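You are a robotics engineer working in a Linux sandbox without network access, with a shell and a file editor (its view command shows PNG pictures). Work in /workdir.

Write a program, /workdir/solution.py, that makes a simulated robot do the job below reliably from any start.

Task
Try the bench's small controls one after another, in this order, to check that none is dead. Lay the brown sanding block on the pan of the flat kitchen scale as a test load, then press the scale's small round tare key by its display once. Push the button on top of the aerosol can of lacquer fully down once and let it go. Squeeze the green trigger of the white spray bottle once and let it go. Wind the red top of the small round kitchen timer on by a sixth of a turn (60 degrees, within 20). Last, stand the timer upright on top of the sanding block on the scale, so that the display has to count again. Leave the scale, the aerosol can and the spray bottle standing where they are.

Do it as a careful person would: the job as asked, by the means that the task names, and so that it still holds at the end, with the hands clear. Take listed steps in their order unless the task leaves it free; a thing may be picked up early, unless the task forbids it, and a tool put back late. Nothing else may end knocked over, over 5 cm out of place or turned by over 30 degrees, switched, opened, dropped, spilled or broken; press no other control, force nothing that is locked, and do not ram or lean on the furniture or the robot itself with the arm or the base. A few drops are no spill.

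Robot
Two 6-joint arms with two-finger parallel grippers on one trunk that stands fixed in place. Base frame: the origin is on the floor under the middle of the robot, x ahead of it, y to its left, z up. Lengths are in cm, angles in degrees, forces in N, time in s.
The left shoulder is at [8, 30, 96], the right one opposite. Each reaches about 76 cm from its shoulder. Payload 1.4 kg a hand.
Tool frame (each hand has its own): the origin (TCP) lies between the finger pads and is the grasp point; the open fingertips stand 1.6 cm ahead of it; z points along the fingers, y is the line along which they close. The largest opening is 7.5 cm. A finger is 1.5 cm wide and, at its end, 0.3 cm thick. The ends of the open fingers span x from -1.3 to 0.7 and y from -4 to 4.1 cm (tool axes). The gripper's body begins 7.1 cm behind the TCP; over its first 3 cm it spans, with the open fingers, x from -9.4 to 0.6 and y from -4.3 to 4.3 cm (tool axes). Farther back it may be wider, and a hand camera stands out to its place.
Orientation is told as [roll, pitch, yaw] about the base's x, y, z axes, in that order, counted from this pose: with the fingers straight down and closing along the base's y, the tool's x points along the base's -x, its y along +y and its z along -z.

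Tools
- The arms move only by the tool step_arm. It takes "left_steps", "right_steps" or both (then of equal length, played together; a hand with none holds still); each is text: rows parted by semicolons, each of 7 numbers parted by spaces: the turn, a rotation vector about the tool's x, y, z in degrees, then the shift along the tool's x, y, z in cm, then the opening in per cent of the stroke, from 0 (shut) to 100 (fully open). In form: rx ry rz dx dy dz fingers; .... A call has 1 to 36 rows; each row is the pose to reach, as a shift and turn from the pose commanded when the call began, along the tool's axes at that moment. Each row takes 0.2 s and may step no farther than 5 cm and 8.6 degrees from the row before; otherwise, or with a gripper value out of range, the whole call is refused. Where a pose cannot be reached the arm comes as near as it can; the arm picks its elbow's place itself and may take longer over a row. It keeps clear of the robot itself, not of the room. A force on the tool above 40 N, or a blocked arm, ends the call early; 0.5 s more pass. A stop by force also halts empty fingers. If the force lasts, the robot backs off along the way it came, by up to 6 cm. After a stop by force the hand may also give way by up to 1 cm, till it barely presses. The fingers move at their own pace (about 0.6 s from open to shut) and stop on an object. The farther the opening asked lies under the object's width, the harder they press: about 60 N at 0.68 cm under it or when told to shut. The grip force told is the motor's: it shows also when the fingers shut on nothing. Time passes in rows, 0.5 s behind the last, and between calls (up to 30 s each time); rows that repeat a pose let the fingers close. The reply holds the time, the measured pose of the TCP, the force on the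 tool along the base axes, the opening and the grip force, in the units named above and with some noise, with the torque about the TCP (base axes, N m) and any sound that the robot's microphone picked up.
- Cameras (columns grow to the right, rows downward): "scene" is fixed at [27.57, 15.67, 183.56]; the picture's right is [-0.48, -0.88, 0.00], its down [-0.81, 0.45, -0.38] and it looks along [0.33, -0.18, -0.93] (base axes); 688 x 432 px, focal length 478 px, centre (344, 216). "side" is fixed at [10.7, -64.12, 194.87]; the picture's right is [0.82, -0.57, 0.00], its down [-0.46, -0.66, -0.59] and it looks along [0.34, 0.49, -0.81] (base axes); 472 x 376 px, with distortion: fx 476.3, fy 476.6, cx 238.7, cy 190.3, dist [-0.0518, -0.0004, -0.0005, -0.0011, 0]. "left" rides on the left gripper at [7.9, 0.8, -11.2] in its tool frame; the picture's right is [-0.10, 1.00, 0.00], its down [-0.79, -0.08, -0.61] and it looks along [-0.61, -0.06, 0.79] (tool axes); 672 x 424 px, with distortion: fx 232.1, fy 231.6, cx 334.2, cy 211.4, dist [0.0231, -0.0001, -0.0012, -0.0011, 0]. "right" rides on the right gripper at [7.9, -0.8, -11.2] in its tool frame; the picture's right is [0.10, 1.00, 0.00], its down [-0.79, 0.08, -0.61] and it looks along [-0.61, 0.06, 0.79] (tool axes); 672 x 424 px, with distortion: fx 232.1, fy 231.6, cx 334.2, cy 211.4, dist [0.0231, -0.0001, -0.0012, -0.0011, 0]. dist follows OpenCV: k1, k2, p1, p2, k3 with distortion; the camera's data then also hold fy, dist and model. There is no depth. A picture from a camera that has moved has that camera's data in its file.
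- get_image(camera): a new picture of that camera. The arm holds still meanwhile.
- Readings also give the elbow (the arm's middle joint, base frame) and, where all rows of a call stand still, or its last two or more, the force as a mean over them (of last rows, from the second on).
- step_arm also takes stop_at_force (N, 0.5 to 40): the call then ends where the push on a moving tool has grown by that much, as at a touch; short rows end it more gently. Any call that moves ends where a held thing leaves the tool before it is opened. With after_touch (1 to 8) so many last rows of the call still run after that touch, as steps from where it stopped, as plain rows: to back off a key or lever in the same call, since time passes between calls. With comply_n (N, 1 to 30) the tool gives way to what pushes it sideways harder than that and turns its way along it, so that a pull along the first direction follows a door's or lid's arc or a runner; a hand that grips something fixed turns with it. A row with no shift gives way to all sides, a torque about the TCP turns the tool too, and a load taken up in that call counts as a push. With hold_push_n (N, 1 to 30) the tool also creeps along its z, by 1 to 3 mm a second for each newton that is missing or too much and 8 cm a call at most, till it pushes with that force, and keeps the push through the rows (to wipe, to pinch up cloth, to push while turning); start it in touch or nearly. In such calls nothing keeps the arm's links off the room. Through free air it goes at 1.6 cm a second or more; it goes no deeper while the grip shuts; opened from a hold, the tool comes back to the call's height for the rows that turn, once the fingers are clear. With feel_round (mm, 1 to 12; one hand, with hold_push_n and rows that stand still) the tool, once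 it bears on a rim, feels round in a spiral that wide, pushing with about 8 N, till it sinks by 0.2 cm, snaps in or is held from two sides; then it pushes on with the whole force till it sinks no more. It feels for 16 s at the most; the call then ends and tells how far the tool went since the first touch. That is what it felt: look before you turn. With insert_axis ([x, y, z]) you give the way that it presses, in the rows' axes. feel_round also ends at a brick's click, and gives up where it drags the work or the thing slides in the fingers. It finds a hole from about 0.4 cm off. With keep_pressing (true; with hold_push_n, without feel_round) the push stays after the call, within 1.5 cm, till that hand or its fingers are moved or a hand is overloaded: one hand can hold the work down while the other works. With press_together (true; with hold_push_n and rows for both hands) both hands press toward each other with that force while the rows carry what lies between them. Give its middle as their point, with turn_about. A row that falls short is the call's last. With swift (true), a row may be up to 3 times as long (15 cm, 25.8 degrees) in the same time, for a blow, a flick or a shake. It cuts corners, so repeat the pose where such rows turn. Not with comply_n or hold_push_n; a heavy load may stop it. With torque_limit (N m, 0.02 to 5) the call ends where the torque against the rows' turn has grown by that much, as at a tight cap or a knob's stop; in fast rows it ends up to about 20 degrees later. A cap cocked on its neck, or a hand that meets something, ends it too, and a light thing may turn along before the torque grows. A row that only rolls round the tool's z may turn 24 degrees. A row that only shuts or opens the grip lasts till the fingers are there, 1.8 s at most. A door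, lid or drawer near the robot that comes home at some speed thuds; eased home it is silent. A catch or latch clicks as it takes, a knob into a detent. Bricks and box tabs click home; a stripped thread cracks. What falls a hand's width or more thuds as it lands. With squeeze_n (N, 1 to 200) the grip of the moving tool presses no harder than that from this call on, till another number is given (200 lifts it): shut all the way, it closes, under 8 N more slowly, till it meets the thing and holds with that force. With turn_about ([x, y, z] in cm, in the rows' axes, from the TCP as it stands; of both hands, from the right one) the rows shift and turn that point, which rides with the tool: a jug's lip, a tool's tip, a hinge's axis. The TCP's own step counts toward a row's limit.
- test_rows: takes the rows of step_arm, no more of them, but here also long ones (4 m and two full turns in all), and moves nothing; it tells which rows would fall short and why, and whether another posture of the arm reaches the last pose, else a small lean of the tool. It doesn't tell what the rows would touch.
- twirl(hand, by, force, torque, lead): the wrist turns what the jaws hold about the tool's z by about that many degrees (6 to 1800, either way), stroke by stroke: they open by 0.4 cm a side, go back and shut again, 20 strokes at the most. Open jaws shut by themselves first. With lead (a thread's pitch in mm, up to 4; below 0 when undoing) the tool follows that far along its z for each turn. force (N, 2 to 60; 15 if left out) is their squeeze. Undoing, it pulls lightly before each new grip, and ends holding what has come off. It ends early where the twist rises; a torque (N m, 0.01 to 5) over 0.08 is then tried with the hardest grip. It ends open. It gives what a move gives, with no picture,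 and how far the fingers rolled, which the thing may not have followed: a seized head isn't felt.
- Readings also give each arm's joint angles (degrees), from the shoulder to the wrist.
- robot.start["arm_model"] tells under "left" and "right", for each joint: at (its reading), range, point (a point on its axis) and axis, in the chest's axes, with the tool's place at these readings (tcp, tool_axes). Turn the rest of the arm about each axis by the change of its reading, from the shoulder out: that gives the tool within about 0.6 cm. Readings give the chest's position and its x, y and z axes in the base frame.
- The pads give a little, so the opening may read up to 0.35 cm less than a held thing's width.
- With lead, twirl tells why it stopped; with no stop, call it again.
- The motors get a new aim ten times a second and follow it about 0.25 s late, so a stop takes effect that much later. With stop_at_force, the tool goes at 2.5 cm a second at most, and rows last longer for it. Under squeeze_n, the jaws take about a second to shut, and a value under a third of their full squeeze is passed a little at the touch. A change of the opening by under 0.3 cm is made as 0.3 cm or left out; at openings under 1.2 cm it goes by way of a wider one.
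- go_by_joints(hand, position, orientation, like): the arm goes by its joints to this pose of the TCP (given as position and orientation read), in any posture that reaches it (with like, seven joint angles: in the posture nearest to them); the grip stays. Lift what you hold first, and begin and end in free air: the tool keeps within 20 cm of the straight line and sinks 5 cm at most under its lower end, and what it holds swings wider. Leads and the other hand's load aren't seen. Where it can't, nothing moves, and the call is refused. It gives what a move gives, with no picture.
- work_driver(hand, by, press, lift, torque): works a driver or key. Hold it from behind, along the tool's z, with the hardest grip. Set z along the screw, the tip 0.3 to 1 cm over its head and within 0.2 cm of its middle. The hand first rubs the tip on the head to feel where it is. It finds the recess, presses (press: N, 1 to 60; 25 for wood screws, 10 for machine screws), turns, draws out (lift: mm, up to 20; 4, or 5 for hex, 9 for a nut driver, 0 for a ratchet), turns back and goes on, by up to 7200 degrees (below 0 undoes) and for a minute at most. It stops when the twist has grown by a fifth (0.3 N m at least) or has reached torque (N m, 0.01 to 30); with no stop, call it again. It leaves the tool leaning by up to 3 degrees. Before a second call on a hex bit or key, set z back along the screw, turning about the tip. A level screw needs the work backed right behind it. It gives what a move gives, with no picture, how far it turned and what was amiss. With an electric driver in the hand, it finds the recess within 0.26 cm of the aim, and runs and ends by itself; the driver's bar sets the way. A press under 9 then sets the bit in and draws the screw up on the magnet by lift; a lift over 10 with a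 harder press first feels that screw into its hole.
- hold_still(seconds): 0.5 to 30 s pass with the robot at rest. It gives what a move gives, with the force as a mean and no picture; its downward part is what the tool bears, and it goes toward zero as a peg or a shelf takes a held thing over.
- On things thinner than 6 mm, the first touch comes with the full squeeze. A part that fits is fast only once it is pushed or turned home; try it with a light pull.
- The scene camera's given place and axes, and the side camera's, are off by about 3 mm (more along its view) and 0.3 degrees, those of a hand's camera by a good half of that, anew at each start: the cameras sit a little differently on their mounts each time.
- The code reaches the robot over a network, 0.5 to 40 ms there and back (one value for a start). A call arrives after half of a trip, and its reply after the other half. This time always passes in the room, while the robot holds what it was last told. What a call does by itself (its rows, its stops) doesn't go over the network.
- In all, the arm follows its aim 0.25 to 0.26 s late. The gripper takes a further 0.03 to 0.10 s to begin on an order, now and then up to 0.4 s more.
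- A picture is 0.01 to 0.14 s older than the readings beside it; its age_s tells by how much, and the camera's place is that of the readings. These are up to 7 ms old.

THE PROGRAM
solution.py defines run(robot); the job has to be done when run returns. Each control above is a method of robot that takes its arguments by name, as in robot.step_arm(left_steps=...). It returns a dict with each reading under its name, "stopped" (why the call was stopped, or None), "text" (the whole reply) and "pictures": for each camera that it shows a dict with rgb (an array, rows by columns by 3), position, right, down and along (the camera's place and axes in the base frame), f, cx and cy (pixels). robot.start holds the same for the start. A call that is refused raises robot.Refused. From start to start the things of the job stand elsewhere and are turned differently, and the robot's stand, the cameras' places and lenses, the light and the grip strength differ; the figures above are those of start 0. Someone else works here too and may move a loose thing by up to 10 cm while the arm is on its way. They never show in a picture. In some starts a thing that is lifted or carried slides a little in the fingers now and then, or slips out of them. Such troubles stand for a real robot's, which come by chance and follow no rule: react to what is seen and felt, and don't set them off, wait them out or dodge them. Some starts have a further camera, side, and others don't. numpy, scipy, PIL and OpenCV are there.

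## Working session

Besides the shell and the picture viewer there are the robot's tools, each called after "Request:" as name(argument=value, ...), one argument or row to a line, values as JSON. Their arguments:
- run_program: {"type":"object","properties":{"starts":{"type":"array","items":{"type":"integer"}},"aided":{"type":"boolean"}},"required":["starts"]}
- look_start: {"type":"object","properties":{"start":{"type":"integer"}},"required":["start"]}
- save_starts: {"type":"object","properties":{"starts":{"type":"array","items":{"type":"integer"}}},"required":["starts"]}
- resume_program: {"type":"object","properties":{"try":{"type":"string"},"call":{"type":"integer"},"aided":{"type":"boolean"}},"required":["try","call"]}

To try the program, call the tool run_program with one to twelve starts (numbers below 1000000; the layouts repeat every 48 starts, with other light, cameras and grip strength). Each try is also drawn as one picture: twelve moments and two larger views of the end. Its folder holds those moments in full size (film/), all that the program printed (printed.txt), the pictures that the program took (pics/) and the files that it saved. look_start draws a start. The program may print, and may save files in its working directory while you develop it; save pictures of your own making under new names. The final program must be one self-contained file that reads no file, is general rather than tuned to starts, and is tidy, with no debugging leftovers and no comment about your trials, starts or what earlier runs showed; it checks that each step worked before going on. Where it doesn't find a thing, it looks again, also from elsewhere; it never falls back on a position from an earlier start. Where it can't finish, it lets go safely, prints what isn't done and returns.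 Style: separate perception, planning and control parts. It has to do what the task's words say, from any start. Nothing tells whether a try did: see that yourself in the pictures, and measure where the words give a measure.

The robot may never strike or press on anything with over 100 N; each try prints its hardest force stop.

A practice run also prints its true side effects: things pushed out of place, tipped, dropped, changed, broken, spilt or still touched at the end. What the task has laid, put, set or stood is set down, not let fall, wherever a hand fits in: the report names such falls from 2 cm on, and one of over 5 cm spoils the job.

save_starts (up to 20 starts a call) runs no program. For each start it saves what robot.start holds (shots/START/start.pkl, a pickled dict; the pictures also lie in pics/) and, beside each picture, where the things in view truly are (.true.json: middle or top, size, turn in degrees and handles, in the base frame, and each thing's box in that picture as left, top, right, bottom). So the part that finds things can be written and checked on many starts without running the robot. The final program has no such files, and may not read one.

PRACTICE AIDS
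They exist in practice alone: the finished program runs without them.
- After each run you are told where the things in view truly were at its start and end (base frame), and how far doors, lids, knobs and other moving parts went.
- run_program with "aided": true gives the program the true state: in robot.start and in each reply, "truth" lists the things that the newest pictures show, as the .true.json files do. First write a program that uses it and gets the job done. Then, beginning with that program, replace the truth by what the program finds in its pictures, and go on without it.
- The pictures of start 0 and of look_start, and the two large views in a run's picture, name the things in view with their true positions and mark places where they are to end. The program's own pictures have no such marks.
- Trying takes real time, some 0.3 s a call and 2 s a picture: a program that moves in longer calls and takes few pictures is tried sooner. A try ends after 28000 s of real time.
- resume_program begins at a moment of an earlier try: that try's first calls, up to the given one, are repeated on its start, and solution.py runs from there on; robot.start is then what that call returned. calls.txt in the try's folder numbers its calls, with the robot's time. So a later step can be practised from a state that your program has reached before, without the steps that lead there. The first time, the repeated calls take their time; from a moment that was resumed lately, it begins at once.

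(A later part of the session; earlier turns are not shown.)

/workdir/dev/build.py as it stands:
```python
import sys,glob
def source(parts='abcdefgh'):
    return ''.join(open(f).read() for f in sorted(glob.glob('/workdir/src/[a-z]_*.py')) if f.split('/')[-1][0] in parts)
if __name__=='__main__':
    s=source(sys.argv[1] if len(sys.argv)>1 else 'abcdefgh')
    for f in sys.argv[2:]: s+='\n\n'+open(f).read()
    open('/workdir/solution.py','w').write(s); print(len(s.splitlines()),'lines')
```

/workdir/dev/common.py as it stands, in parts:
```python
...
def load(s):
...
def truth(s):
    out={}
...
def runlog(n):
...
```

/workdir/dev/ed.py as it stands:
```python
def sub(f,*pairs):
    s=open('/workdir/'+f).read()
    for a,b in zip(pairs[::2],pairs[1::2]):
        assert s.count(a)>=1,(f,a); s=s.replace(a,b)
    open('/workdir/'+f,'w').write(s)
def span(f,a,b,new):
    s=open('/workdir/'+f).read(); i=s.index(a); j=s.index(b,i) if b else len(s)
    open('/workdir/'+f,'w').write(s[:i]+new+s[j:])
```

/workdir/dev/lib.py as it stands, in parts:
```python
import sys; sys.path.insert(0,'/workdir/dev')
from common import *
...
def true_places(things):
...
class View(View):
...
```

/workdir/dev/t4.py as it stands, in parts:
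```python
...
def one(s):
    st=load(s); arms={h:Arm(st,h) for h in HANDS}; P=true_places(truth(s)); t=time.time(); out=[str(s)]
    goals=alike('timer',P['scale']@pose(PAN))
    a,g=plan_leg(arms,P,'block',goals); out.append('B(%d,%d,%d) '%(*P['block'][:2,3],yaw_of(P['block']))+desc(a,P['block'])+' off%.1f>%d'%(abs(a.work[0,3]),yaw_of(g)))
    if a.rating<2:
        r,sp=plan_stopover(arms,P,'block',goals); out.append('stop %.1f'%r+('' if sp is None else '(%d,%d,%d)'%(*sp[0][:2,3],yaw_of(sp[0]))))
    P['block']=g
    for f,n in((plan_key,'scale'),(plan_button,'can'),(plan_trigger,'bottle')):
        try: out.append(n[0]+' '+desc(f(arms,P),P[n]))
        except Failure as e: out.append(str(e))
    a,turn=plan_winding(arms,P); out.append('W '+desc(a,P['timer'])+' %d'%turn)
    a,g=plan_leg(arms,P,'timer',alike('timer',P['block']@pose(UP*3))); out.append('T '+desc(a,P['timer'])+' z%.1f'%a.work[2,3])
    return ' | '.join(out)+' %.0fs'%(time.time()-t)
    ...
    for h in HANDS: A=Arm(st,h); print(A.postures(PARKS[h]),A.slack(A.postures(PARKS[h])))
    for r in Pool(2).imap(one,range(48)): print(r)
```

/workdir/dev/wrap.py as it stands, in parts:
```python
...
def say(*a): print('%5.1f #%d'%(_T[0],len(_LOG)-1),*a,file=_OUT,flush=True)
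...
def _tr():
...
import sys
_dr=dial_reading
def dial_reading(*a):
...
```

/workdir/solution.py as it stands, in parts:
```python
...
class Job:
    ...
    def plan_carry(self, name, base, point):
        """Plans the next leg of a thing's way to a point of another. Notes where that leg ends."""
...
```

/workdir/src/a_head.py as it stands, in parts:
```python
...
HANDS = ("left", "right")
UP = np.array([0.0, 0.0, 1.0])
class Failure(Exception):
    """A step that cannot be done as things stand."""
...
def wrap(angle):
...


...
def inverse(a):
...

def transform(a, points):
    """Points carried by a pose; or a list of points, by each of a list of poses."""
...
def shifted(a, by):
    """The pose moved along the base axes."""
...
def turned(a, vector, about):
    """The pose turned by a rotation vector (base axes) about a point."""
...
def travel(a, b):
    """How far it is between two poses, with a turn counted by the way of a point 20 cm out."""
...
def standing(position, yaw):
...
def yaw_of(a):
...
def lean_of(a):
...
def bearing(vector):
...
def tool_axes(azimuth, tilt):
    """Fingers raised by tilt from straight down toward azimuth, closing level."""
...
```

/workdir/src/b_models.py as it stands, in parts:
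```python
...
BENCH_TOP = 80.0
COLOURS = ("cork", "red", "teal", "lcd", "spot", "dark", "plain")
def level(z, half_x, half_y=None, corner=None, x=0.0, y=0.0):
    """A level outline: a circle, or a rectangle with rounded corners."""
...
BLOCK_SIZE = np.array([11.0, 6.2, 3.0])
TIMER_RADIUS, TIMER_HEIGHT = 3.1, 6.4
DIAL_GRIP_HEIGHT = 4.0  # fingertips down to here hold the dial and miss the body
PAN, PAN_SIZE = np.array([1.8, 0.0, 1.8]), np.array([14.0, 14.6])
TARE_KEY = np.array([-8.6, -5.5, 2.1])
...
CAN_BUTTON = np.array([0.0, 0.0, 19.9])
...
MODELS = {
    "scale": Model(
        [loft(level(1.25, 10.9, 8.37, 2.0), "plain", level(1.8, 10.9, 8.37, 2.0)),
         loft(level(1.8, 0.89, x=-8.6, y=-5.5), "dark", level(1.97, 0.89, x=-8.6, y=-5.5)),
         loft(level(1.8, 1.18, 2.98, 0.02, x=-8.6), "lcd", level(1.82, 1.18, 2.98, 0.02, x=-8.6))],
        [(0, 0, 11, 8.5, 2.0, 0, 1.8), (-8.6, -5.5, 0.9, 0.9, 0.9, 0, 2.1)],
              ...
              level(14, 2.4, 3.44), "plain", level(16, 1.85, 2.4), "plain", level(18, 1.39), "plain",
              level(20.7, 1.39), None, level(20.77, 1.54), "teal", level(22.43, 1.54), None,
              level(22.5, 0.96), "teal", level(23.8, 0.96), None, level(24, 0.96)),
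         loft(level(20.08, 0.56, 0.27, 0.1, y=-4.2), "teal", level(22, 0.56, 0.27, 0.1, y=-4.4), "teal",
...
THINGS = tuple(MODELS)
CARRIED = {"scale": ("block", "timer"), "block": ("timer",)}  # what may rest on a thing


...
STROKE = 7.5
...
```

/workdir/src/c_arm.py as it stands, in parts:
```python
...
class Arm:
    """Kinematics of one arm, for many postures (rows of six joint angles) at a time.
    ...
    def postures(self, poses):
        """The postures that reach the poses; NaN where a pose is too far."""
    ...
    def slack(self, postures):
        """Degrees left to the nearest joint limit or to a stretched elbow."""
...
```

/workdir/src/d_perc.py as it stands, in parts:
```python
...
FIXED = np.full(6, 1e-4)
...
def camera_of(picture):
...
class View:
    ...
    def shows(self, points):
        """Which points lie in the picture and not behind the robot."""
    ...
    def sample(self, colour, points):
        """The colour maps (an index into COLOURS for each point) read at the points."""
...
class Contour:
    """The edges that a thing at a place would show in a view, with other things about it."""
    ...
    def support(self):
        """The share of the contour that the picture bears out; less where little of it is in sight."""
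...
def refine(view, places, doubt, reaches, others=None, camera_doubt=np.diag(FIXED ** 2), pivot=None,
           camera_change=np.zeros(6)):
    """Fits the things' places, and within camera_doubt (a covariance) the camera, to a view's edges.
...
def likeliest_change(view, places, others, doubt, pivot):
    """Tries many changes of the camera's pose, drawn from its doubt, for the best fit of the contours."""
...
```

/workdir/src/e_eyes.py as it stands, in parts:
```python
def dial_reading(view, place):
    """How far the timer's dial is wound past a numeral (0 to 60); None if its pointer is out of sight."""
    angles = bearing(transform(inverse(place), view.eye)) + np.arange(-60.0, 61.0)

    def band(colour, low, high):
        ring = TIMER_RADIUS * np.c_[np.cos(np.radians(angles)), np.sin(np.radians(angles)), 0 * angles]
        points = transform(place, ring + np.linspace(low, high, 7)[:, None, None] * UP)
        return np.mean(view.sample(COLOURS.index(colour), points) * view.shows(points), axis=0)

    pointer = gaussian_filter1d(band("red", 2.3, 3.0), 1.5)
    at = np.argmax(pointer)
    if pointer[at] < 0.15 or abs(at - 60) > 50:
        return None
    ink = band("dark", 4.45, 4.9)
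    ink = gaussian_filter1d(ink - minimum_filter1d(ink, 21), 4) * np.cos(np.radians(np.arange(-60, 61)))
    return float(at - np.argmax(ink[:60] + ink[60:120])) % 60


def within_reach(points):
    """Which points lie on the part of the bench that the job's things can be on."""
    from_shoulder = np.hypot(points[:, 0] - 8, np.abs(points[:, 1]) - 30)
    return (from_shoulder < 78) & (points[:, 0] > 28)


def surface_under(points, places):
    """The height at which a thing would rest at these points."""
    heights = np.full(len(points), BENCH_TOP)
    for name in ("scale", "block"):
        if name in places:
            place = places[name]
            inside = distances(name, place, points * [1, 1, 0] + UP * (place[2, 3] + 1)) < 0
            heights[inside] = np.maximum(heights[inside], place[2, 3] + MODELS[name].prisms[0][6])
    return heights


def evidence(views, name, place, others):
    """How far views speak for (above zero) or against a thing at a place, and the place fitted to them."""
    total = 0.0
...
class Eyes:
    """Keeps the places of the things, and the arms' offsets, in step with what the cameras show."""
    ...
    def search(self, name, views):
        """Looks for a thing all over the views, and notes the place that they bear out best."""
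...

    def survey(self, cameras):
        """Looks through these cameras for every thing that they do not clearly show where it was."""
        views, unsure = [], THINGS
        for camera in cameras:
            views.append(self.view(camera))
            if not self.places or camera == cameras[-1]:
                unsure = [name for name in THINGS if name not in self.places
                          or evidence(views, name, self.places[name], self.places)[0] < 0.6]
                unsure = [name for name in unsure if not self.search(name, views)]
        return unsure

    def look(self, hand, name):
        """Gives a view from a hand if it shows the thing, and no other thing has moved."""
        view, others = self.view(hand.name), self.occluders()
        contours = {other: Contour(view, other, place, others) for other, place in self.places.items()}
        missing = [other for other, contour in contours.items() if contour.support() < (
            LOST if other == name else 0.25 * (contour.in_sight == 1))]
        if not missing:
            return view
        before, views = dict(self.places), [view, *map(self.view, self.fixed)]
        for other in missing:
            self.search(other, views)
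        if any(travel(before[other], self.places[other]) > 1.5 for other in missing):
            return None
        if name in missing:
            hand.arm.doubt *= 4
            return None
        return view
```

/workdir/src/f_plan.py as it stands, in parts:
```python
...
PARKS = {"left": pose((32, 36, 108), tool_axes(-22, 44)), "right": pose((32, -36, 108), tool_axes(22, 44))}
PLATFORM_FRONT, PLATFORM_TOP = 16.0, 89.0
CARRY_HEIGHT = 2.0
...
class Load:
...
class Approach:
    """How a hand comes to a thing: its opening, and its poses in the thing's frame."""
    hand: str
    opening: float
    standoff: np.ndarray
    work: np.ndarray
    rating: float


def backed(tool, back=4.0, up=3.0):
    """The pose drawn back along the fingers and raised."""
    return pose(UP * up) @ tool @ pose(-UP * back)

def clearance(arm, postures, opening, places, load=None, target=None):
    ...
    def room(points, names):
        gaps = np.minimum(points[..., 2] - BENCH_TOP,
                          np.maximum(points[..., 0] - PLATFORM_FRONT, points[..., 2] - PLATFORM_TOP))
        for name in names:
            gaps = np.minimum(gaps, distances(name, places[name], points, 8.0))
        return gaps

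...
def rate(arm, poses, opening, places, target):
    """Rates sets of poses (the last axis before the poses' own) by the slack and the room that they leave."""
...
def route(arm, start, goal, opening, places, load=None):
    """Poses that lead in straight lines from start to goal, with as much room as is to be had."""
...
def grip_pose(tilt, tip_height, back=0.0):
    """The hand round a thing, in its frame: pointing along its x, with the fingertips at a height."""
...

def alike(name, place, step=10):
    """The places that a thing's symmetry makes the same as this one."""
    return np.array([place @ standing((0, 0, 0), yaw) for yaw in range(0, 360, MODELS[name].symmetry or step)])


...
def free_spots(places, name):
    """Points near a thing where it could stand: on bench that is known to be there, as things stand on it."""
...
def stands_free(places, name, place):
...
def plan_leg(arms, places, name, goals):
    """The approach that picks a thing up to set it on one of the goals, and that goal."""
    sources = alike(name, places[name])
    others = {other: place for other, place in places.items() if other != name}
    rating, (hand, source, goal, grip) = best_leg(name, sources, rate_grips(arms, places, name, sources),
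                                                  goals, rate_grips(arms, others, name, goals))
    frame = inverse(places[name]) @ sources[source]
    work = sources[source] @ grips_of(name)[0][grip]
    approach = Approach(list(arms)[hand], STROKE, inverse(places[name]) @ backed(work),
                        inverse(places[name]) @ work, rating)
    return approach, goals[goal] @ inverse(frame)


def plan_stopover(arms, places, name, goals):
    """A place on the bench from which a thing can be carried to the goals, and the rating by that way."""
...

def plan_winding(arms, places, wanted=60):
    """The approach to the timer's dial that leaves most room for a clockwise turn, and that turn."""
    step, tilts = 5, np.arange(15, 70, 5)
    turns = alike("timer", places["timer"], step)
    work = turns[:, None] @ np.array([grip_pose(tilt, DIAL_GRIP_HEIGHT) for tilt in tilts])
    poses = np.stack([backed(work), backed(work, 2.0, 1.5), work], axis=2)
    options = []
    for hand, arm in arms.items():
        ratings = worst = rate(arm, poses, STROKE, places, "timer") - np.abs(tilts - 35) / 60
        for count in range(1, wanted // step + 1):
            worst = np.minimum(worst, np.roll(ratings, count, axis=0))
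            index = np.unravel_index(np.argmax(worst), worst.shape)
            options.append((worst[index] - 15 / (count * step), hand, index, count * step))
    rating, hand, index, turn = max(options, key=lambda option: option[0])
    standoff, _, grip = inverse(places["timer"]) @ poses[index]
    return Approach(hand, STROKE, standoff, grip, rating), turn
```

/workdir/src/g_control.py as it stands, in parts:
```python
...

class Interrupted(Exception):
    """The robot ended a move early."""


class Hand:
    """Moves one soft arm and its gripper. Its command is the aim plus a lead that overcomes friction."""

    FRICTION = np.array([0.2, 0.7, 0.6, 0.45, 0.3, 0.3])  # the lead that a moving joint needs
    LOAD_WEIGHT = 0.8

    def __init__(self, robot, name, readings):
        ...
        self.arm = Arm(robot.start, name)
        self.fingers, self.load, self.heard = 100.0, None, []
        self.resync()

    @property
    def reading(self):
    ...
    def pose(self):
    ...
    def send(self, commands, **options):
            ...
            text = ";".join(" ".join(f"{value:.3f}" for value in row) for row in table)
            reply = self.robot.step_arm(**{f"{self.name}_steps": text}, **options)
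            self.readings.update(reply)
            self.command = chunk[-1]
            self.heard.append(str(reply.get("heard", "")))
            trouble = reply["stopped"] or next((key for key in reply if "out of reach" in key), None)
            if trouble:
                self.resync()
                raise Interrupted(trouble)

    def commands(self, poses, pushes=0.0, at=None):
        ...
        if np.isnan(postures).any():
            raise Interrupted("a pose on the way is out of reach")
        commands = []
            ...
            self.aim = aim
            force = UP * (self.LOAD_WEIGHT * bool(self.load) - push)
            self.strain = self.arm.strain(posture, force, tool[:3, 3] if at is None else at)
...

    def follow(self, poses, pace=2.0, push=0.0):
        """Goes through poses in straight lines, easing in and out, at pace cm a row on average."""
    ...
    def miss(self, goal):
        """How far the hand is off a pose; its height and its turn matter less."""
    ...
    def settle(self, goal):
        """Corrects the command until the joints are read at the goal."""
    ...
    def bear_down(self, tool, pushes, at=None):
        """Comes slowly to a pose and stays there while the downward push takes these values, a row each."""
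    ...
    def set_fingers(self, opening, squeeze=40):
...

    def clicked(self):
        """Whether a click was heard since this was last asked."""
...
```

View /workdir/out/z.png

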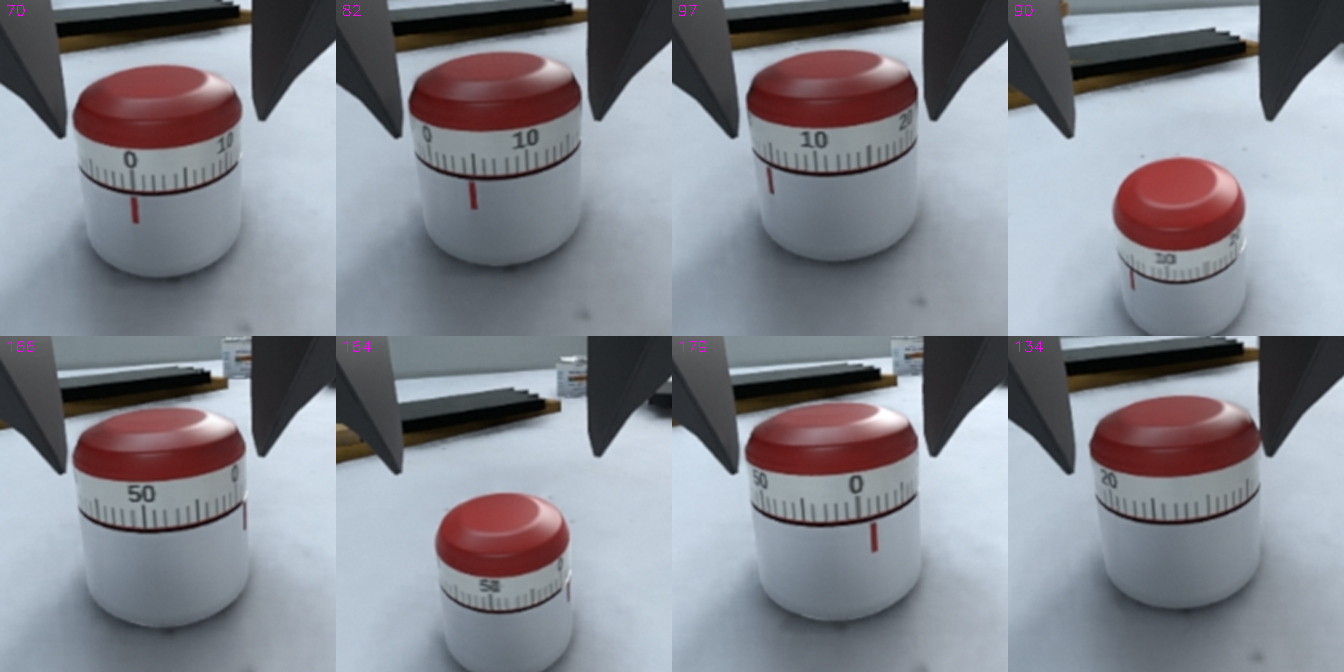

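```bash
cd /workdir; cat > src/h_job.py <<'E'
# =============================================================================
# The job
# =============================================================================

KEY_PUSHES = [2, 4, 5, 5]
BUTTON_PUSHES = [4, 8, 12, 16, 19, 19, 19, 19, 19, 14, 9, 4, 2, 2, 2]  # eased off, or the arm counts as blocked
WINDING_PUSH = 12.0
DIAL_AIM, DIAL_ENOUGH, LONGEST_STROKE = 68.0, 58.0, 35.0  # a little past 60, as the timer runs down


class Job:
    """The steps of the bench check. Each makes sure that it has worked, and may be begun again."""

    def __init__(self, robot):
        self.readings = dict(robot.start)
        self.hands = {name: Hand(robot, name, self.readings) for name in HANDS}
        self.arms = {name: hand.arm for name, hand in self.hands.items()}
        self.eyes = Eyes(robot, self.hands)
        self.places = self.eyes.places
        self.dial = Dial()
        self.worked = set()  # the things whose control has clicked

    # ---- getting about ----

    def go(self, hand, goal):
        way = route(hand.arm, hand.aimed_pose, goal, hand.opening, self.places, hand.load)
        hand.follow(way, pace=1.2 if hand.load else 2.0)

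    def park(self, *names):
        for name in names:
            if travel(self.hands[name].pose, PARKS[name]) > 4:
                self.go(self.hands[name], PARKS[name])

    def take_turn(self, name):
        """The hand that is to work next, after the other one has made room."""
        self.park(*set(HANDS) - {name})
        return self.hands[name]

    def look_round(self):
        """Finds the things with the hands out of the way, and from over the bench if some stay hidden."""
        self.park(*HANDS)
        missing = self.eyes.survey([*self.eyes.fixed, *HANDS])
        for name, lookout in LOOKOUTS:
            if missing:
                self.go(self.take_turn(name), lookout)
                missing &= self.eyes.survey([*self.eyes.fixed, name])
        self.park(*HANDS)
        if missing:
            raise Failure(f"cannot find the {' and the '.join(sorted(missing))}")

    def reach(self, name, plan):
        """Brings a hand to the standoff of a planned approach to a thing, in sight of it."""
        for _ in range(3):
            approach = plan(self.arms, self.places)
            hand, planned_for = self.take_turn(approach.hand), self.places[name]
            self.go(hand, planned_for @ approach.standoff)
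            hand.set_fingers(approach.opening)
            if self.eyes.look(hand, name) and travel(planned_for, self.places[name]) < 2.5:
                return hand, approach
        raise Failure(f"cannot get a clear sight of the {name}")

    def close_in(self, hand, name, standoff, work):
        """Goes from the standoff to a pose at a thing. Gives the view from there, or None after backing off."""
        start = self.places[name] @ standoff
        hand.follow([start, self.places[name] @ work], pace=0.7)
        for _ in range(3):
            goal = self.places[name] @ work
            if travel(hand.pose, goal) > 2.0:
                break
            hand.settle(goal)
            view = self.eyes.look(hand, name)
            if not view:
                break
            if hand.miss(self.places[name] @ work) < 0.3:
                return view
        hand.follow([start], pace=0.7)
        return None

    def get_at(self, name, plan, above=0.0):
        """Brings a hand to the work pose of a plan, or just above it. Gives the hand, approach and view."""
        for _ in range(3):
            hand, approach = self.reach(name, plan)
            view = self.close_in(hand, name, approach.standoff, shifted(approach.work, above * UP))
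            if view:
                return hand, approach, view
        raise Failure(f"cannot get the fingers to the {name}")

    # ---- carrying ----

    def is_seated(self, name, share=1.0):
        """Whether a thing stands upright on its seat, within a share of the leeway there."""
        base, point, leeway = SEATS[name]
        offset = transform(inverse(self.places[base]), self.places[name][:3, 3]) - point
        return np.all(np.abs(offset) < share * leeway) and lean_of(self.places[name]) < 6

    def pick(self, hand, name):
        hand.set_fingers(0)
        if not hand.is_holding():
            raise Failure(f"the fingers have missed the {name}")
        hand.load = Load(name, inverse(hand.pose) @ self.places.pop(name))
        hand.follow([shifted(hand.aimed_pose, CARRY_HEIGHT * UP)], pace=0.7)

    def put(self, hand, base, goal):
        """Carries the load over its goal (on a base, or on the bench), aligns it by sight and lowers it."""
        def tool(height):
            return pose(UP * height) @ (self.places[base] @ goal if base else goal) @ inverse(hand.load.place)

        for _ in range(5):
            self.go(hand, tool(CARRY_HEIGHT))
            hand.settle(tool(CARRY_HEIGHT))
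            seen = self.eyes.look(hand, base)
            if not hand.is_holding():
                raise Failure(f"the {hand.load.name} has slipped out")
            if seen and travel(hand.pose, tool(CARRY_HEIGHT)) < 1.2:
                hand.follow([tool(1.0), tool(-0.4)], pace=0.4)
                return
        raise Failure(f"cannot align the {hand.load.name}")

    def let_go(self, hand):
        """Opens the fingers and draws them back."""
        if hand.load:
            load, hand.load = hand.load, None
            self.eyes.put(load.name, hand.pose @ load.place)
        hand.set_fingers(STROKE)
        hand.follow([backed(hand.pose)], pace=0.8)

    def seat(self, name):
        """Sets a thing on its seat, unless it is there."""
        if self.is_seated(name):
            return
        for leg in range(4):
            hand, approach, _ = self.get_at(name, functools.partial(plan_carry, name=name))
            self.pick(hand, name)
            self.put(hand, approach.base, approach.goal)
            self.let_go(hand)
            if not self.eyes.look(hand, name):
                self.look_round()
            if self.is_seated(name, 1.0 if leg else 0.8):
                return
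        raise Failure(f"the {name} will not stay on the {SEATS[name][0]}")

    # ---- the controls ----

    @contextlib.contextmanager
    def working(self, hand, name):
        """Notes a thing's click, even if the move is cut short, so that it is never worked twice."""
        hand.sounds.clear()
        try:
            yield
        finally:
            if any("click" in sound for sound in hand.sounds):
                self.worked.add(name)
        if name not in self.worked:
            raise Failure(f"the control of the {name} does not click")

    def press(self, name, plan, point, pushes):
        """Presses a button down once with the shut fingers."""
        if name not in self.worked:
            hand, approach, _ = self.get_at(name, plan, above=0.9)
            work = self.places[name] @ approach.work
            with self.working(hand, name):
                hand.bear_down(work, pushes, transform(self.places[name], point))
                hand.follow([shifted(work, 2 * UP), self.places[name] @ approach.standoff], pace=1.0)

    def twist(self, hand, angle, push):
        """Turns the timer's dial clockwise. Pushed down, its body stays; borne up, it turns along."""
        hand.set_fingers(0)
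        if not hand.is_holding():
            raise Failure("the fingers have missed the dial")
        start = hand.aimed_pose
        end = turned(start, -angle * UP, self.places["timer"][:3, 3])
        self.dial.is_known = False
        hand.bear_down(start, np.linspace(0, push, 5)[1:])
        hand.follow([end], pace=0.8, push=push)
        hand.bear_down(end, np.linspace(push, 0, 5)[[1, 2, 3, 4, 4]])
        hand.set_fingers(STROKE)

    def read_dial(self, view):
        """Whether the dial is now known to be wound far enough."""
        if view:
            self.dial.read(view, self.places["timer"], self.readings["time_s"])
        return self.dial.is_known and self.dial.angle >= DIAL_ENOUGH

    # ---- the steps ----

    def find_things(self):
        """The left hand begins low among the things, so it rises and is put away first."""
        self.eyes.survey([*self.eyes.fixed, *HANDS])
        left = self.hands["left"]
        if left.pose[2, 3] < BENCH_TOP + 12:
            left.follow([shifted(left.pose, 7 * UP)])
        self.park("left")
        self.eyes.survey([*self.eyes.fixed, "left"])
        self.look_round()

    def lay_block(self):
        self.seat("block")

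    def press_tare(self):
        self.seat("block")
        self.press("scale", plan_key, TARE_KEY, KEY_PUSHES)

    def push_can(self):
        self.press("can", plan_button, CAN_BUTTON, BUTTON_PUSHES)

    def squeeze_trigger(self):
        if "bottle" not in self.worked:
            hand, approach, _ = self.get_at("bottle", plan_trigger)
            with self.working(hand, "bottle"):
                hand.set_fingers(0, squeeze=35)
                hand.set_fingers(STROKE)
                hand.follow([self.places["bottle"] @ approach.standoff], pace=0.7)

    def wind_timer(self):
        """Winds stroke by stroke, reading the dial; while its pointer is hidden, turns the whole timer."""
        for _ in range(24):
            hand, approach, view = self.get_at("timer", plan_winding)
            wound = self.read_dial(view)
            if not wound:
                if self.dial.is_known:
                    self.twist(hand, min(approach.turn, LONGEST_STROKE, DIAL_AIM - self.dial.angle), WINDING_PUSH)
                else:
                    self.twist(hand, approach.turn, -WEIGHTS["timer"])
                wound = self.read_dial(self.eyes.look(hand, "timer"))
            self.let_go(hand)
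            if wound:
                return
        raise Failure("the dial does not turn")

    def stand_timer(self):
        if not self.is_seated("timer"):
            self.seat("block")
            self.seat("timer")
        self.look_round()
        if not self.is_seated("timer"):
            raise Failure("the timer has not stayed on the block")

    # ---- when a step goes wrong ----

    def free(self, hand):
        """Sets down what a hand still holds, and takes it away from the things."""
        if hand.load and hand.is_holding():
            with contextlib.suppress(Failure):
                self.go(hand, shifted(plan_refuge(hand.arm, hand.pose, self.places, hand.load), CARRY_HEIGHT * UP))
            place = hand.pose @ hand.load.place
            drop = place[2, 3] - surface_under(place[None, :3, 3], self.places)[0]
            with contextlib.suppress(Failure):
                hand.follow([shifted(hand.pose, -(drop + 0.4) * UP)], pace=0.4)
        if hand.load or hand.opening > 1:
            hand.set_fingers(STROKE)
        if hand.load:
            self.let_go(hand)
        self.park(hand.name)

    def attempt(self, step, tries=5):
        """Does a step. After any trouble it frees the hands, looks round and begins the step again."""
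        for tries_left in reversed(range(tries)):
            try:
                return step()
            except (Failure, ValueError) as trouble:
                for hand in self.hands.values():
                    with contextlib.suppress(Failure, ValueError):
                        self.free(hand)
                if not tries_left:
                    raise Failure(trouble) from trouble
                with contextlib.suppress(Failure, ValueError):
                    self.look_round()


def run(robot):
    job = Job(robot)
    steps = [("find the things", job.find_things),
             ("lay the block on the scale", job.lay_block),
             ("press the tare key", job.press_tare),
             ("push the can's button", job.push_can),
             ("squeeze the trigger", job.squeeze_trigger),
             ("wind the timer", job.wind_timer),
             ("stand the timer on the block", job.stand_timer)]
    for index, (_, step) in enumerate(steps):
        try:
            job.attempt(step)
        except Failure as trouble:
            print(f"Stopped, as {trouble}. Not done: " + "; ".join(words for words, _ in steps[index:]) + ".")
            return
    print(f"All steps are done. The dial was read at {job.dial.angle:.0f} degrees.")
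E
cat > /tmp/p1.py <<'E'
import sys; sys.path.insert(0,'/workdir/dev')
from ed import *
sub('src/b_models.py','DIAL_GRIP_HEIGHT = 4.0 ','DIAL_GRIP_HEIGHT = 4.5 ',
"""CARRIED = {"scale": ("block", "timer"), "block": ("timer",)}  # what may rest on a thing
""","""NEEDED = set(THINGS) - {"stamp"}  # the stamp only has to be kept clear of
CARRIED = {"scale": ("block", "timer"), "block": ("timer",)}  # what may rest on a thing
WEIGHTS = {"block": 0.7, "timer": 1.8}
SEATS = {"block": ("scale", PAN, np.array([2.5, 2.5, 1.0])),  # where a thing is to end, and its leeway there
         "timer": ("block", BLOCK_SIZE * UP, np.array([2.2, 1.2, 1.0]))}
""",
"""level(20.7, 1.39), None, level(20.77, 1.54), "teal", level(22.43, 1.54), None,
              level(22.5, 0.96), "teal", level(23.8, 0.96), None, level(24, 0.96)),""",
"""level(20.75, 1.39), "teal", level(20.77, 1.54), "teal", level(22.43, 1.54), None,
              level(24, 0.96)),""")
span('src/e_eyes.py','def dial_reading','def within_reach','''def dial_reading(view, place):
    """How far the timer's dial is wound past a numeral (0 to 60); None if its pointer is out of sight."""
    offsets = np.arange(-66, 67)
    angles = np.radians(bearing(transform(inverse(place), view.eye)) + offsets)
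    ring = TIMER_RADIUS * np.c_[np.cos(angles), np.sin(angles), 0 * angles]

    def marks(colour, low, high, width):
        """How strongly marks of a colour show round the timer, between two heights."""
        points = transform(place, ring + np.linspace(low, high, 7)[:, None, None] * UP)
        band = view.sample(COLOURS.index(colour), points).mean(axis=0)
        return gaussian_filter1d((band - minimum_filter1d(band, 21)) * view.shows(points).all(axis=0), width)

    pointer = marks("red", 2.3, 3.0, 1.5)
    at = offsets[np.argmax(pointer)]
    if pointer.max() < 0.15 or abs(at) > 57:
        return None
    ink = marks("dark", 4.45, 4.9, 4) * np.cos(np.radians(offsets)) * (np.abs(offsets) < 55)
    return float(at - np.argmax(np.bincount(offsets % 60, ink))) % 60


class Dial:
    """How far the timer is wound, followed from reading to reading. At rest it has run down to zero."""

    RUN_DOWN = 0.1  # degrees a second

    def __init__(self):
        self.angle, self.time, self.is_known = 0.0, 0.0, False

    def read(self, view, place, time):
        """Takes a reading if the view gives one; since the last, the dial has had one stroke at most."""
        reading = dial_reading(view, place)
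        if reading is not None:
            least = max(self.angle - self.RUN_DOWN * (time - self.time), 0) - 12
            self.angle, self.time, self.is_known = least + (reading - least) % 60, time, True


''')
span('src/e_eyes.py','    def survey(self','    def look(self','''    def survey(self, cameras):
        """Searches these cameras' views for each thing not clearly where it was. Gives needed ones not found."""
        views, unsure = [], THINGS
        for camera in cameras:
            views.append(self.view(camera))
            if not self.places or camera == cameras[-1]:
                unsure = [name for name in THINGS if name not in self.places
                          or evidence(views, name, self.places[name], self.places)[0] < 0.6]
                unsure = [name for name in unsure if not self.search(name, views)]
        return NEEDED.intersection(unsure)

''')
sub('src/f_plan.py','PLATFORM_FRONT,','''LOOKOUTS = [("left", pose((48, 22, 112), tool_axes(-10, 20))), ("right", pose((44, -8, 114), tool_axes(10, 20)))]
PLATFORM_FRONT,''' ,"""    rating: float

""","""    rating: float
    turn: float = 0.0        # the turn that there is room for, once it grips
    base: str = None         # what the thing is to be carried to (None: the bench)
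    goal: np.ndarray = None  # and its place on that

""")
span('src/f_plan.py','def plan_winding',None,'''def plan_carry(arms, places, name):
    """The next leg of a thing's way to its seat: straight there, or to a stopover if that is far easier."""
    base, point, _ = SEATS[name]
    goals = turned_round(places[base] @ pose(point), 10)
    approach = plan_leg(arms, places, name, goals)
    approach.base, approach.goal = base, inverse(places[base]) @ approach.goal
    if approach.rating < 1.6:
        rating, spots = plan_stopover(arms, places, name, goals)
        if rating > approach.rating + 0.3:
            approach = plan_leg(arms, places, name, spots)
    if not np.isfinite(approach.rating):
        raise Failure(f"no hand can carry the {name}")
    return approach


def plan_refuge(arm, tool, places, load):
    """The hand's pose that sets its load on the nearest free spot of the bench."""
    held = tool @ load.place
    for point in free_spots({**places, load.name: held}, load.name):
        spot = standing(point, yaw_of(held))
        work = spot @ inverse(load.place)
        if stands_free(places, load.name, spot) and np.isfinite(rate(arm, work[None], STROKE, places, load.name)):
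            return work
    raise Failure(f"there is no free spot for the {load.name}")


def plan_winding(arms, places, wanted=60):
    """The approach to the timer's dial that leaves most room for a clockwise turn."""
    step, tilts = 5, np.arange(15, 70, 5)
    grips = np.array([grip_pose(tilt, DIAL_GRIP_HEIGHT) for tilt in tilts])
    work = turned_round(places["timer"], step)[:, None] @ grips
    poses = np.stack([backed(work), backed(work, 2.0, 1.5), work], axis=2)
    options = []
    for hand, arm in arms.items():
        ratings = worst = rate(arm, poses, STROKE, places, "timer") - np.abs(tilts - 35) / 60
        for count in range(1, wanted // step + 1):
            worst = np.minimum(worst, np.roll(ratings, count, axis=0))
            index = np.unravel_index(np.argmax(worst), worst.shape)
            options.append((worst[index] - 15 / (count * step), hand, index, count * step))
    rating, hand, index, turn = max(options, key=lambda option: option[0])
    if not np.isfinite(rating):
        raise Failure("no hand can turn the timer")
    standoff, _, grip = inverse(places["timer"]) @ poses[index]
    return Approach(hand, STROKE, standoff, grip, rating, turn)
''')
sub('src/f_plan.py','''def alike(name, place, step=10):
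    """The places that a thing's symmetry makes the same as this one."""
    return np.array([place @ standing((0, 0, 0), yaw) for yaw in range(0, 360, MODELS[name].symmetry or step)])
''','''def turned_round(place, step):
    return np.array([place @ standing((0, 0, 0), yaw) for yaw in range(0, 360, step)])


def alike(name, place):
    """The places that a thing's symmetry makes the same as this one."""
    return turned_round(place, MODELS[name].symmetry or 10)
''','''"""The approach that picks a thing up to set it on one of the goals, and that goal."""''','''"""The approach that picks a thing up to set it on one of the goals."""''',
'''    approach = Approach(list(arms)[hand], STROKE, inverse(places[name]) @ backed(work),
                        inverse(places[name]) @ work, rating)
    return approach, goals[goal] @ inverse(frame)
''','''    return Approach(list(arms)[hand], STROKE, inverse(places[name]) @ backed(work), inverse(places[name]) @ work,
                    rating, goal=goals[goal] @ inverse(frame))
''')
sub('src/g_control.py','''class Interrupted(Exception):
    """The robot ended a move early."""


''','',"    LOAD_WEIGHT = 0.8\n","","self.fingers, self.load, self.heard = 100.0, None, []","self.fingers, self.load, self.sounds = 100.0, None, []",
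'''            reply = self.robot.step_arm(**{f"{self.name}_steps": text}, **options)
''','''            try:
                reply = self.robot.step_arm(**{f"{self.name}_steps": text}, **options)
            except self.robot.Refused as refusal:
                reply = {"stopped": str(refusal)}
''','self.heard.append(','self.sounds.append(','raise Interrupted(trouble)','raise Failure(f"the {self.name} arm was stopped ({trouble})")',
'raise Interrupted("a pose','raise Failure("a pose',"UP * (self.LOAD_WEIGHT * bool(self.load) - push)","UP * ((WEIGHTS[self.load.name] if self.load else 0.0) - push)")
span('src/g_control.py','    def clicked',None,'''    def is_holding(self):
        """Whether the shut fingers stand as far apart as the block and the timer are wide."""
        return self.fingers == 0 and 5.6 < self.opening < 6.7


''')
sub('dev/wrap.py',"_dr=dial_reading","""_fr=Job.free
def _free(s,h):
    e=sys.exc_info()[1]
    if h.name=='left': say('TROUBLE',repr(e) if isinstance(e,Failure) else traceback.format_exc(),_tr())
    return _fr(s,h)
Job.free=_free
_dr=dial_reading""")
E
python3 /tmp/p1.py; sed -i 's/np.maximum(points\[..., 0\] - LOOKOUTS.*//' src/f_plan.py; grep -n "LOOKOUTS\|PLATFORM" src/f_plan.py
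```

```text
6:LOOKOUTS = [("left", pose((48, 22, 112), tool_axes(-10, 20))), ("right", pose((44, -8, 114), tool_axes(10, 20)))]
7:PLATFORM_FRONT, PLATFORM_TOP = 16.0, 89.0
43:PLATFORM_FRONT, points[..., 2] - PLATFORM_TOP))
```

```bash
cd /workdir; export OMP_NUM_THREADS=1; sed -n 40,44p src/f_plan.py; python3 - <<'E'
import sys,re; sys.path.insert(0,'/workdir/dev')
s=open('/workdir/src/f_plan.py').read()
i=s.index('points[..., 0] - LOOKOUTS'); j=s.index('PLATFORM_FRONT',i)
s=s[:i]+'points[..., 0] - '+s[j:]
open('/workdir/src/f_plan.py','w').write(s)
from ed import *
sub('dev/t4.py',"goals=alike('timer',P['scale']@pose(PAN))","goals=turned_round(P['scale']@pose(PAN),10)","a,g=plan_leg(arms,P,'block',goals);","a=plan_leg(arms,P,'block',goals); g=a.goal;","a,turn=plan_winding(arms,P);","a=plan_winding(arms,P); turn=a.turn;","a,g=plan_leg(arms,P,'timer'","a=plan_leg(arms,P,'timer'","    for r in Pool","    for h,p in LOOKOUTS: A=Arm(st,h); print(A.postures(p),A.slack(A.postures(p)))\n    for r in Pool")
E
sed -n 40,44p src/f_plan.py; cd dev; python3 t4.py > /tmp/t4.txt; head -4 /tmp/t4.txt; tail -n +5 /tmp/t4.txt | awk -F'|' '{print $(NF-2),"|",$(NF-1),"|",$NF}' | cut -c1-80 | sed -n '1~3p'; tail -n +5 /tmp/t4.txt | grep -o '| b [^|]*' | sort | uniq -c
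```

```text
    def room(points, names):
        gaps = np.minimum(points[..., 2] - BENCH_TOP,
                          
PLATFORM_FRONT, points[..., 2] - PLATFORM_TOP))
        for name in names:
    def room(points, names):
        gaps = np.minimum(points[..., 2] - BENCH_TOP,
                          
PLATFORM_FRONT, points[..., 2] - PLATFORM_TOP))
        for name in names:Traceback (most recent call last):
  File "<stdin>", line 3, in <module>
ValueError: substring not found
Traceback (most recent call last):
  File "/workdir/dev/t4.py", line 1, in <module>
    from lib import *
  File "/workdir/dev/lib.py", line 5, in <module>
    exec(compile(source(),'solution','exec'))
         ~~~~~~~^^^^^^^^^^^^^^^^^^^^^^^^^^^^
  File "solution", line 923
    PLATFORM_FRONT, points[..., 2] - PLATFORM_TOP))
                                                  ^
SyntaxError: unmatched ')'
```

```bash
cd /workdir/dev; export OMP_NUM_THREADS=1; cat > t5.py <<'E'
from lib import *
import sys
for run in sys.argv[1:]:
  n,s=run.split(':'); L=runlog((int(n),s)); T={}
  for i,(name,kw,o) in enumerate(L):
    if not o: continue
    T.update({t['name']:t for t in o.get('truth',[])})
    for c,p in o.get('pictures',{}).items():
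        if c in HANDS and name=='get_image':
            P=true_places(T); v=View(p)
            for k,far in(('timer',19),('bottle',26)):
                if np.linalg.norm((v.eye-P[k][:3,3])[:2])<far-4 and Contour(v,k,P[k]).in_sight==1:
                    d=np.diag([1.,1,1,3,3,3])**2; v.camera=camera_of(p)
                    ch=likeliest_change(v,{k:P[k]},{},d,v.eye); refine(v,{k:P[k]},FIXED,(10,8,5,3,3),{},d,v.eye,ch)
                    if k=='timer': print('%d:%s/%.0f@%d'%(i,dial_reading(v,P[k]),T['dial']['now'],wrap(-bearing(transform(inverse(P[k]),v.eye)))),end='  ')
                    else: print('\nbottle',i,'%.2f'%Contour(v,k,P[k]).support())
E
python3 t5.py 21:0 | cut -c1-1200; python3 - <<'E'
from lib import *
print({[t for t in (truth(s).values() if isinstance(truth(s),dict) else truth(s)) if t['name']=='dial'][0]['now'] for s in range(48)})
E
```

```text
Traceback (most recent call last):
  File "/workdir/dev/t5.py", line 1, in <module>
    from lib import *
  File "/workdir/dev/lib.py", line 5, in <module>
    exec(compile(source(),'solution','exec'))
         ~~~~~~~^^^^^^^^^^^^^^^^^^^^^^^^^^^^
  File "solution", line 923
    PLATFORM_FRONT, points[..., 2] - PLATFORM_TOP))
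                                                  ^
SyntaxError: unmatched ')'
Traceback (most recent call last):
  File "<stdin>", line 1, in <module>
  File "/workdir/dev/lib.py", line 5, in <module>
    exec(compile(source(),'solution','exec'))
         ~~~~~~~^^^^^^^^^^^^^^^^^^^^^^^^^^^^
  File "solution", line 923
    PLATFORM_FRONT, points[..., 2] - PLATFORM_TOP))
                                                  ^
SyntaxError: unmatched ')'
```

```bash
cd /workdir; export OMP_NUM_THREADS=1; python3 - <<'E'
import sys,re; sys.path.insert(0,'/workdir/dev')
from ed import *
sub('src/f_plan.py',"                          \nPLATFORM_FRONT, points[..., 2] - PLATFORM_TOP))","                          np.maximum(points[..., 0] - PLATFORM_FRONT, points[..., 2] - PLATFORM_TOP))")
sub('dev/t4.py',"goals=alike('timer',P['scale']@pose(PAN))","goals=turned_round(P['scale']@pose(PAN),10)","a,g=plan_leg(arms,P,'block',goals);","a=plan_leg(arms,P,'block',goals); g=a.goal;","a,turn=plan_winding(arms,P);","a=plan_winding(arms,P); turn=a.turn;","a,g=plan_leg(arms,P,'timer'","a=plan_leg(arms,P,'timer'","    for r in Pool","    for h,p in LOOKOUTS: A=Arm(st,h); print(A.postures(p),A.slack(A.postures(p)))\n    for r in Pool")
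E
sed -n 40,43p src/f_plan.py; cd dev; python3 t4.py > /tmp/t4.txt; head -4 /tmp/t4.txt; tail -n +5 /tmp/t4.txt | awk -F'|' '{print $(NF-1),"|",$NF}' | cut -c1-80 | sed -n '1~4p'; tail -n +5 /tmp/t4.txt | grep -o '| b [^|]*' | sort | uniq -c;  python3 t5.py 21:0 | cut -c1-1200; python3 - <<'E'
from lib import *
print({[t for t in (truth(s).values() if isinstance(truth(s),dict) else truth(s)) if t['name']=='dial'][0]['now'] for s in range(48)})
E
```

```text
    def room(points, names):
        gaps = np.minimum(points[..., 2] - BENCH_TOP,
                          np.maximum(points[..., 0] - PLATFORM_FRONT, points[..., 2] - PLATFORM_TOP))
        for name in names:
[[-26.66 -20.65 104.61  63.5   58.57 -39.26]] [24.5]
[[-26.6  -20.66 104.62  63.49  58.59 -39.22]] [24.51]
[[nan nan nan nan nan nan]] [-90.]
[[nan nan nan nan nan nan]] [-90.]
 W l r2.4 az6 t35 30  |  T l r2.5 az-13 t45 z3.3 0s
 W l r2.1 az-28 t45 25  |  T l r2.4 az-28 t50 z3.3 0s
 W l r2.5 az36 t35 60  |  T l r2.8 az-2 t35 z3.4 2s
 W l r2.6 az26 t30 55  |  T l r2.9 az-29 t30 z3.5 1s
 W l r2.6 az16 t30 60  |  T l r2.8 az-39 t35 z3.4 1s
 W l r2.6 az19 t30 60  |  T l r2.7 az3 t35 z3.4 0s
 W l r2.4 az-5 t40 35  |  T l r2.5 az-11 t45 z3.3 0s
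 W l r2.6 az35 t35 60  |  T l r2.1 az-74 t55 z4.2 0s
 W l r2.5 az22 t45 55  |  T l r2.7 az-6 t40 z3.4 0s
 W l r2.7 az23 t35 60  |  T l r2.5 az-56 t40 z3.4 1s
 W l r2.6 az37 t35 60  |  T l r3.0 az-13 t25 z3.5 1s
 W l r2.6 az-1 t35 60  |  T l r2.9 az-20 t30 z3.5 1s
      4 | b l r2.7 az0 t88 
      8 | b r r2.7 az0 t82 
      1 | b r r2.7 az4 t82 
      8 | b r r2.9 az0 t88 
     27 | b r r3.0 az0 t88 

bottle 55 0.66

bottle 57 0.64

bottle 62 0.67
70:0.0/0@-19  80:29.0/28@-20  82:29.0/28@-19  92:22.0/27@-49  97:22.0/26@-47  108:None/25@-78  117:None/23@-112  121:None/23@-111  129:None/19@-149  134:None/19@-147  142:None/14@177  150:None/14@137  158:None/14@99  166:None/13@59  177:10.0/8@17  179:10.0/8@18  186:8.0/7@29  188:8.0/7@26  197:8.0/7@25  
{0.0}
```

```bash
cd /workdir/dev; export OMP_NUM_THREADS=1; python3 - <<'E'
from lib import *
st=load(0)
for h,p,a,t in (('left',(44,20,104),-10,25),('left',(42,16,106),-5,28),('left',(46,16,106),-5,35),('right',(38,-8,108),10,32),('right',(42,-12,110),10,40)):
    A=Arm(st,h); q=A.postures(pose(p,tool_axes(a,t))); print(h,p,q,A.slack(q))
E
cat > sum.py <<'E'
import sys,glob,re
for r in sys.argv[1:]:
  for d in sorted(glob.glob('/workdir/runs/%03d_start*'%int(r))):
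    L=open(d+'/out.txt').read().splitlines(); out=[]
    for l in L:
        w=l.split()
        if len(w)<3: out.append(l[:150]); continue
        k=w[2]
        if 'DONE' in l: out.append('<%s %s>'%(k[:9],w[0].split('.')[0]))
        elif k=='HEARD': out.append('%s(%s)'%(' '.join(w[3:]),w[1]))
        elif k in('STOP','REFUSED','TROUBLE'): out.append('\n   !! '+l[:170]+'\n   ')
        elif k=='look' and w[3]=='NO': out.append('NO:%s%s'%(w[4][:2],w[1]))
        elif k=='search' and float(w[0])>5: out.append('s:%s'%(w[3][:2]+('?' if 'NOT' in l else '')))
        elif k=='dial': out.append('d%s'%('-' if w[3]=='None' else w[3].split('.')[0]+('/'+w[-4].split('.')[0] if len(w)>5 else '')))
        elif not w[1].startswith('#'): out.append('\n'+l[:150])
    print(d.split('/')[-1],' '.join(out))
E
```

```text
left (44, 20, 104) [[15.11 14.65 75.15 65.3  92.16  4.64]] [22.7]
left (42, 16, 106) [[23.02 11.94 74.49 66.75 98.35 16.04]] [21.25]
left (46, 16, 106) [[21.55 13.57 74.98 57.58 99.41 13.69]] [24.61]
right (38, -8, 108) [[ 38.03  11.27  71.55  68.31 104.42  24.29]] [19.69]
right (42, -12, 110) [[ 30.16   7.05  75.38  59.34 102.79  15.7 ]] [24.81]
```

```bash
cd /workdir/dev; export OMP_NUM_THREADS=1; python3 - <<'E'
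from lib import *
from ed import *
st=load(0)
for h,p,a,t in (('left',(38,18,103),-5,16),('right',(36,-8,105),10,20)):
    A=Arm(st,h); q=A.postures(pose(p,tool_axes(a,t))); print(h,p,q,A.slack(q))
sub('src/f_plan.py','pose((48, 22, 112), tool_axes(-10, 20))','pose((38, 18, 103), tool_axes(-5, 16))','pose((44, -8, 114), tool_axes(10, 20))','pose((36, -8, 105), tool_axes(10, 20))')
E
cd ..; python3 dev/build.py abcdefgh dev/wrap.py
```

```text
left (38, 18, 103) [[20.69 11.45 79.85 73.28 94.28 15.11]] [14.72]
right (36, -8, 105) [[37.35 16.72 68.84 76.53 99.04 25.92]] [11.47]
1660 lines
```

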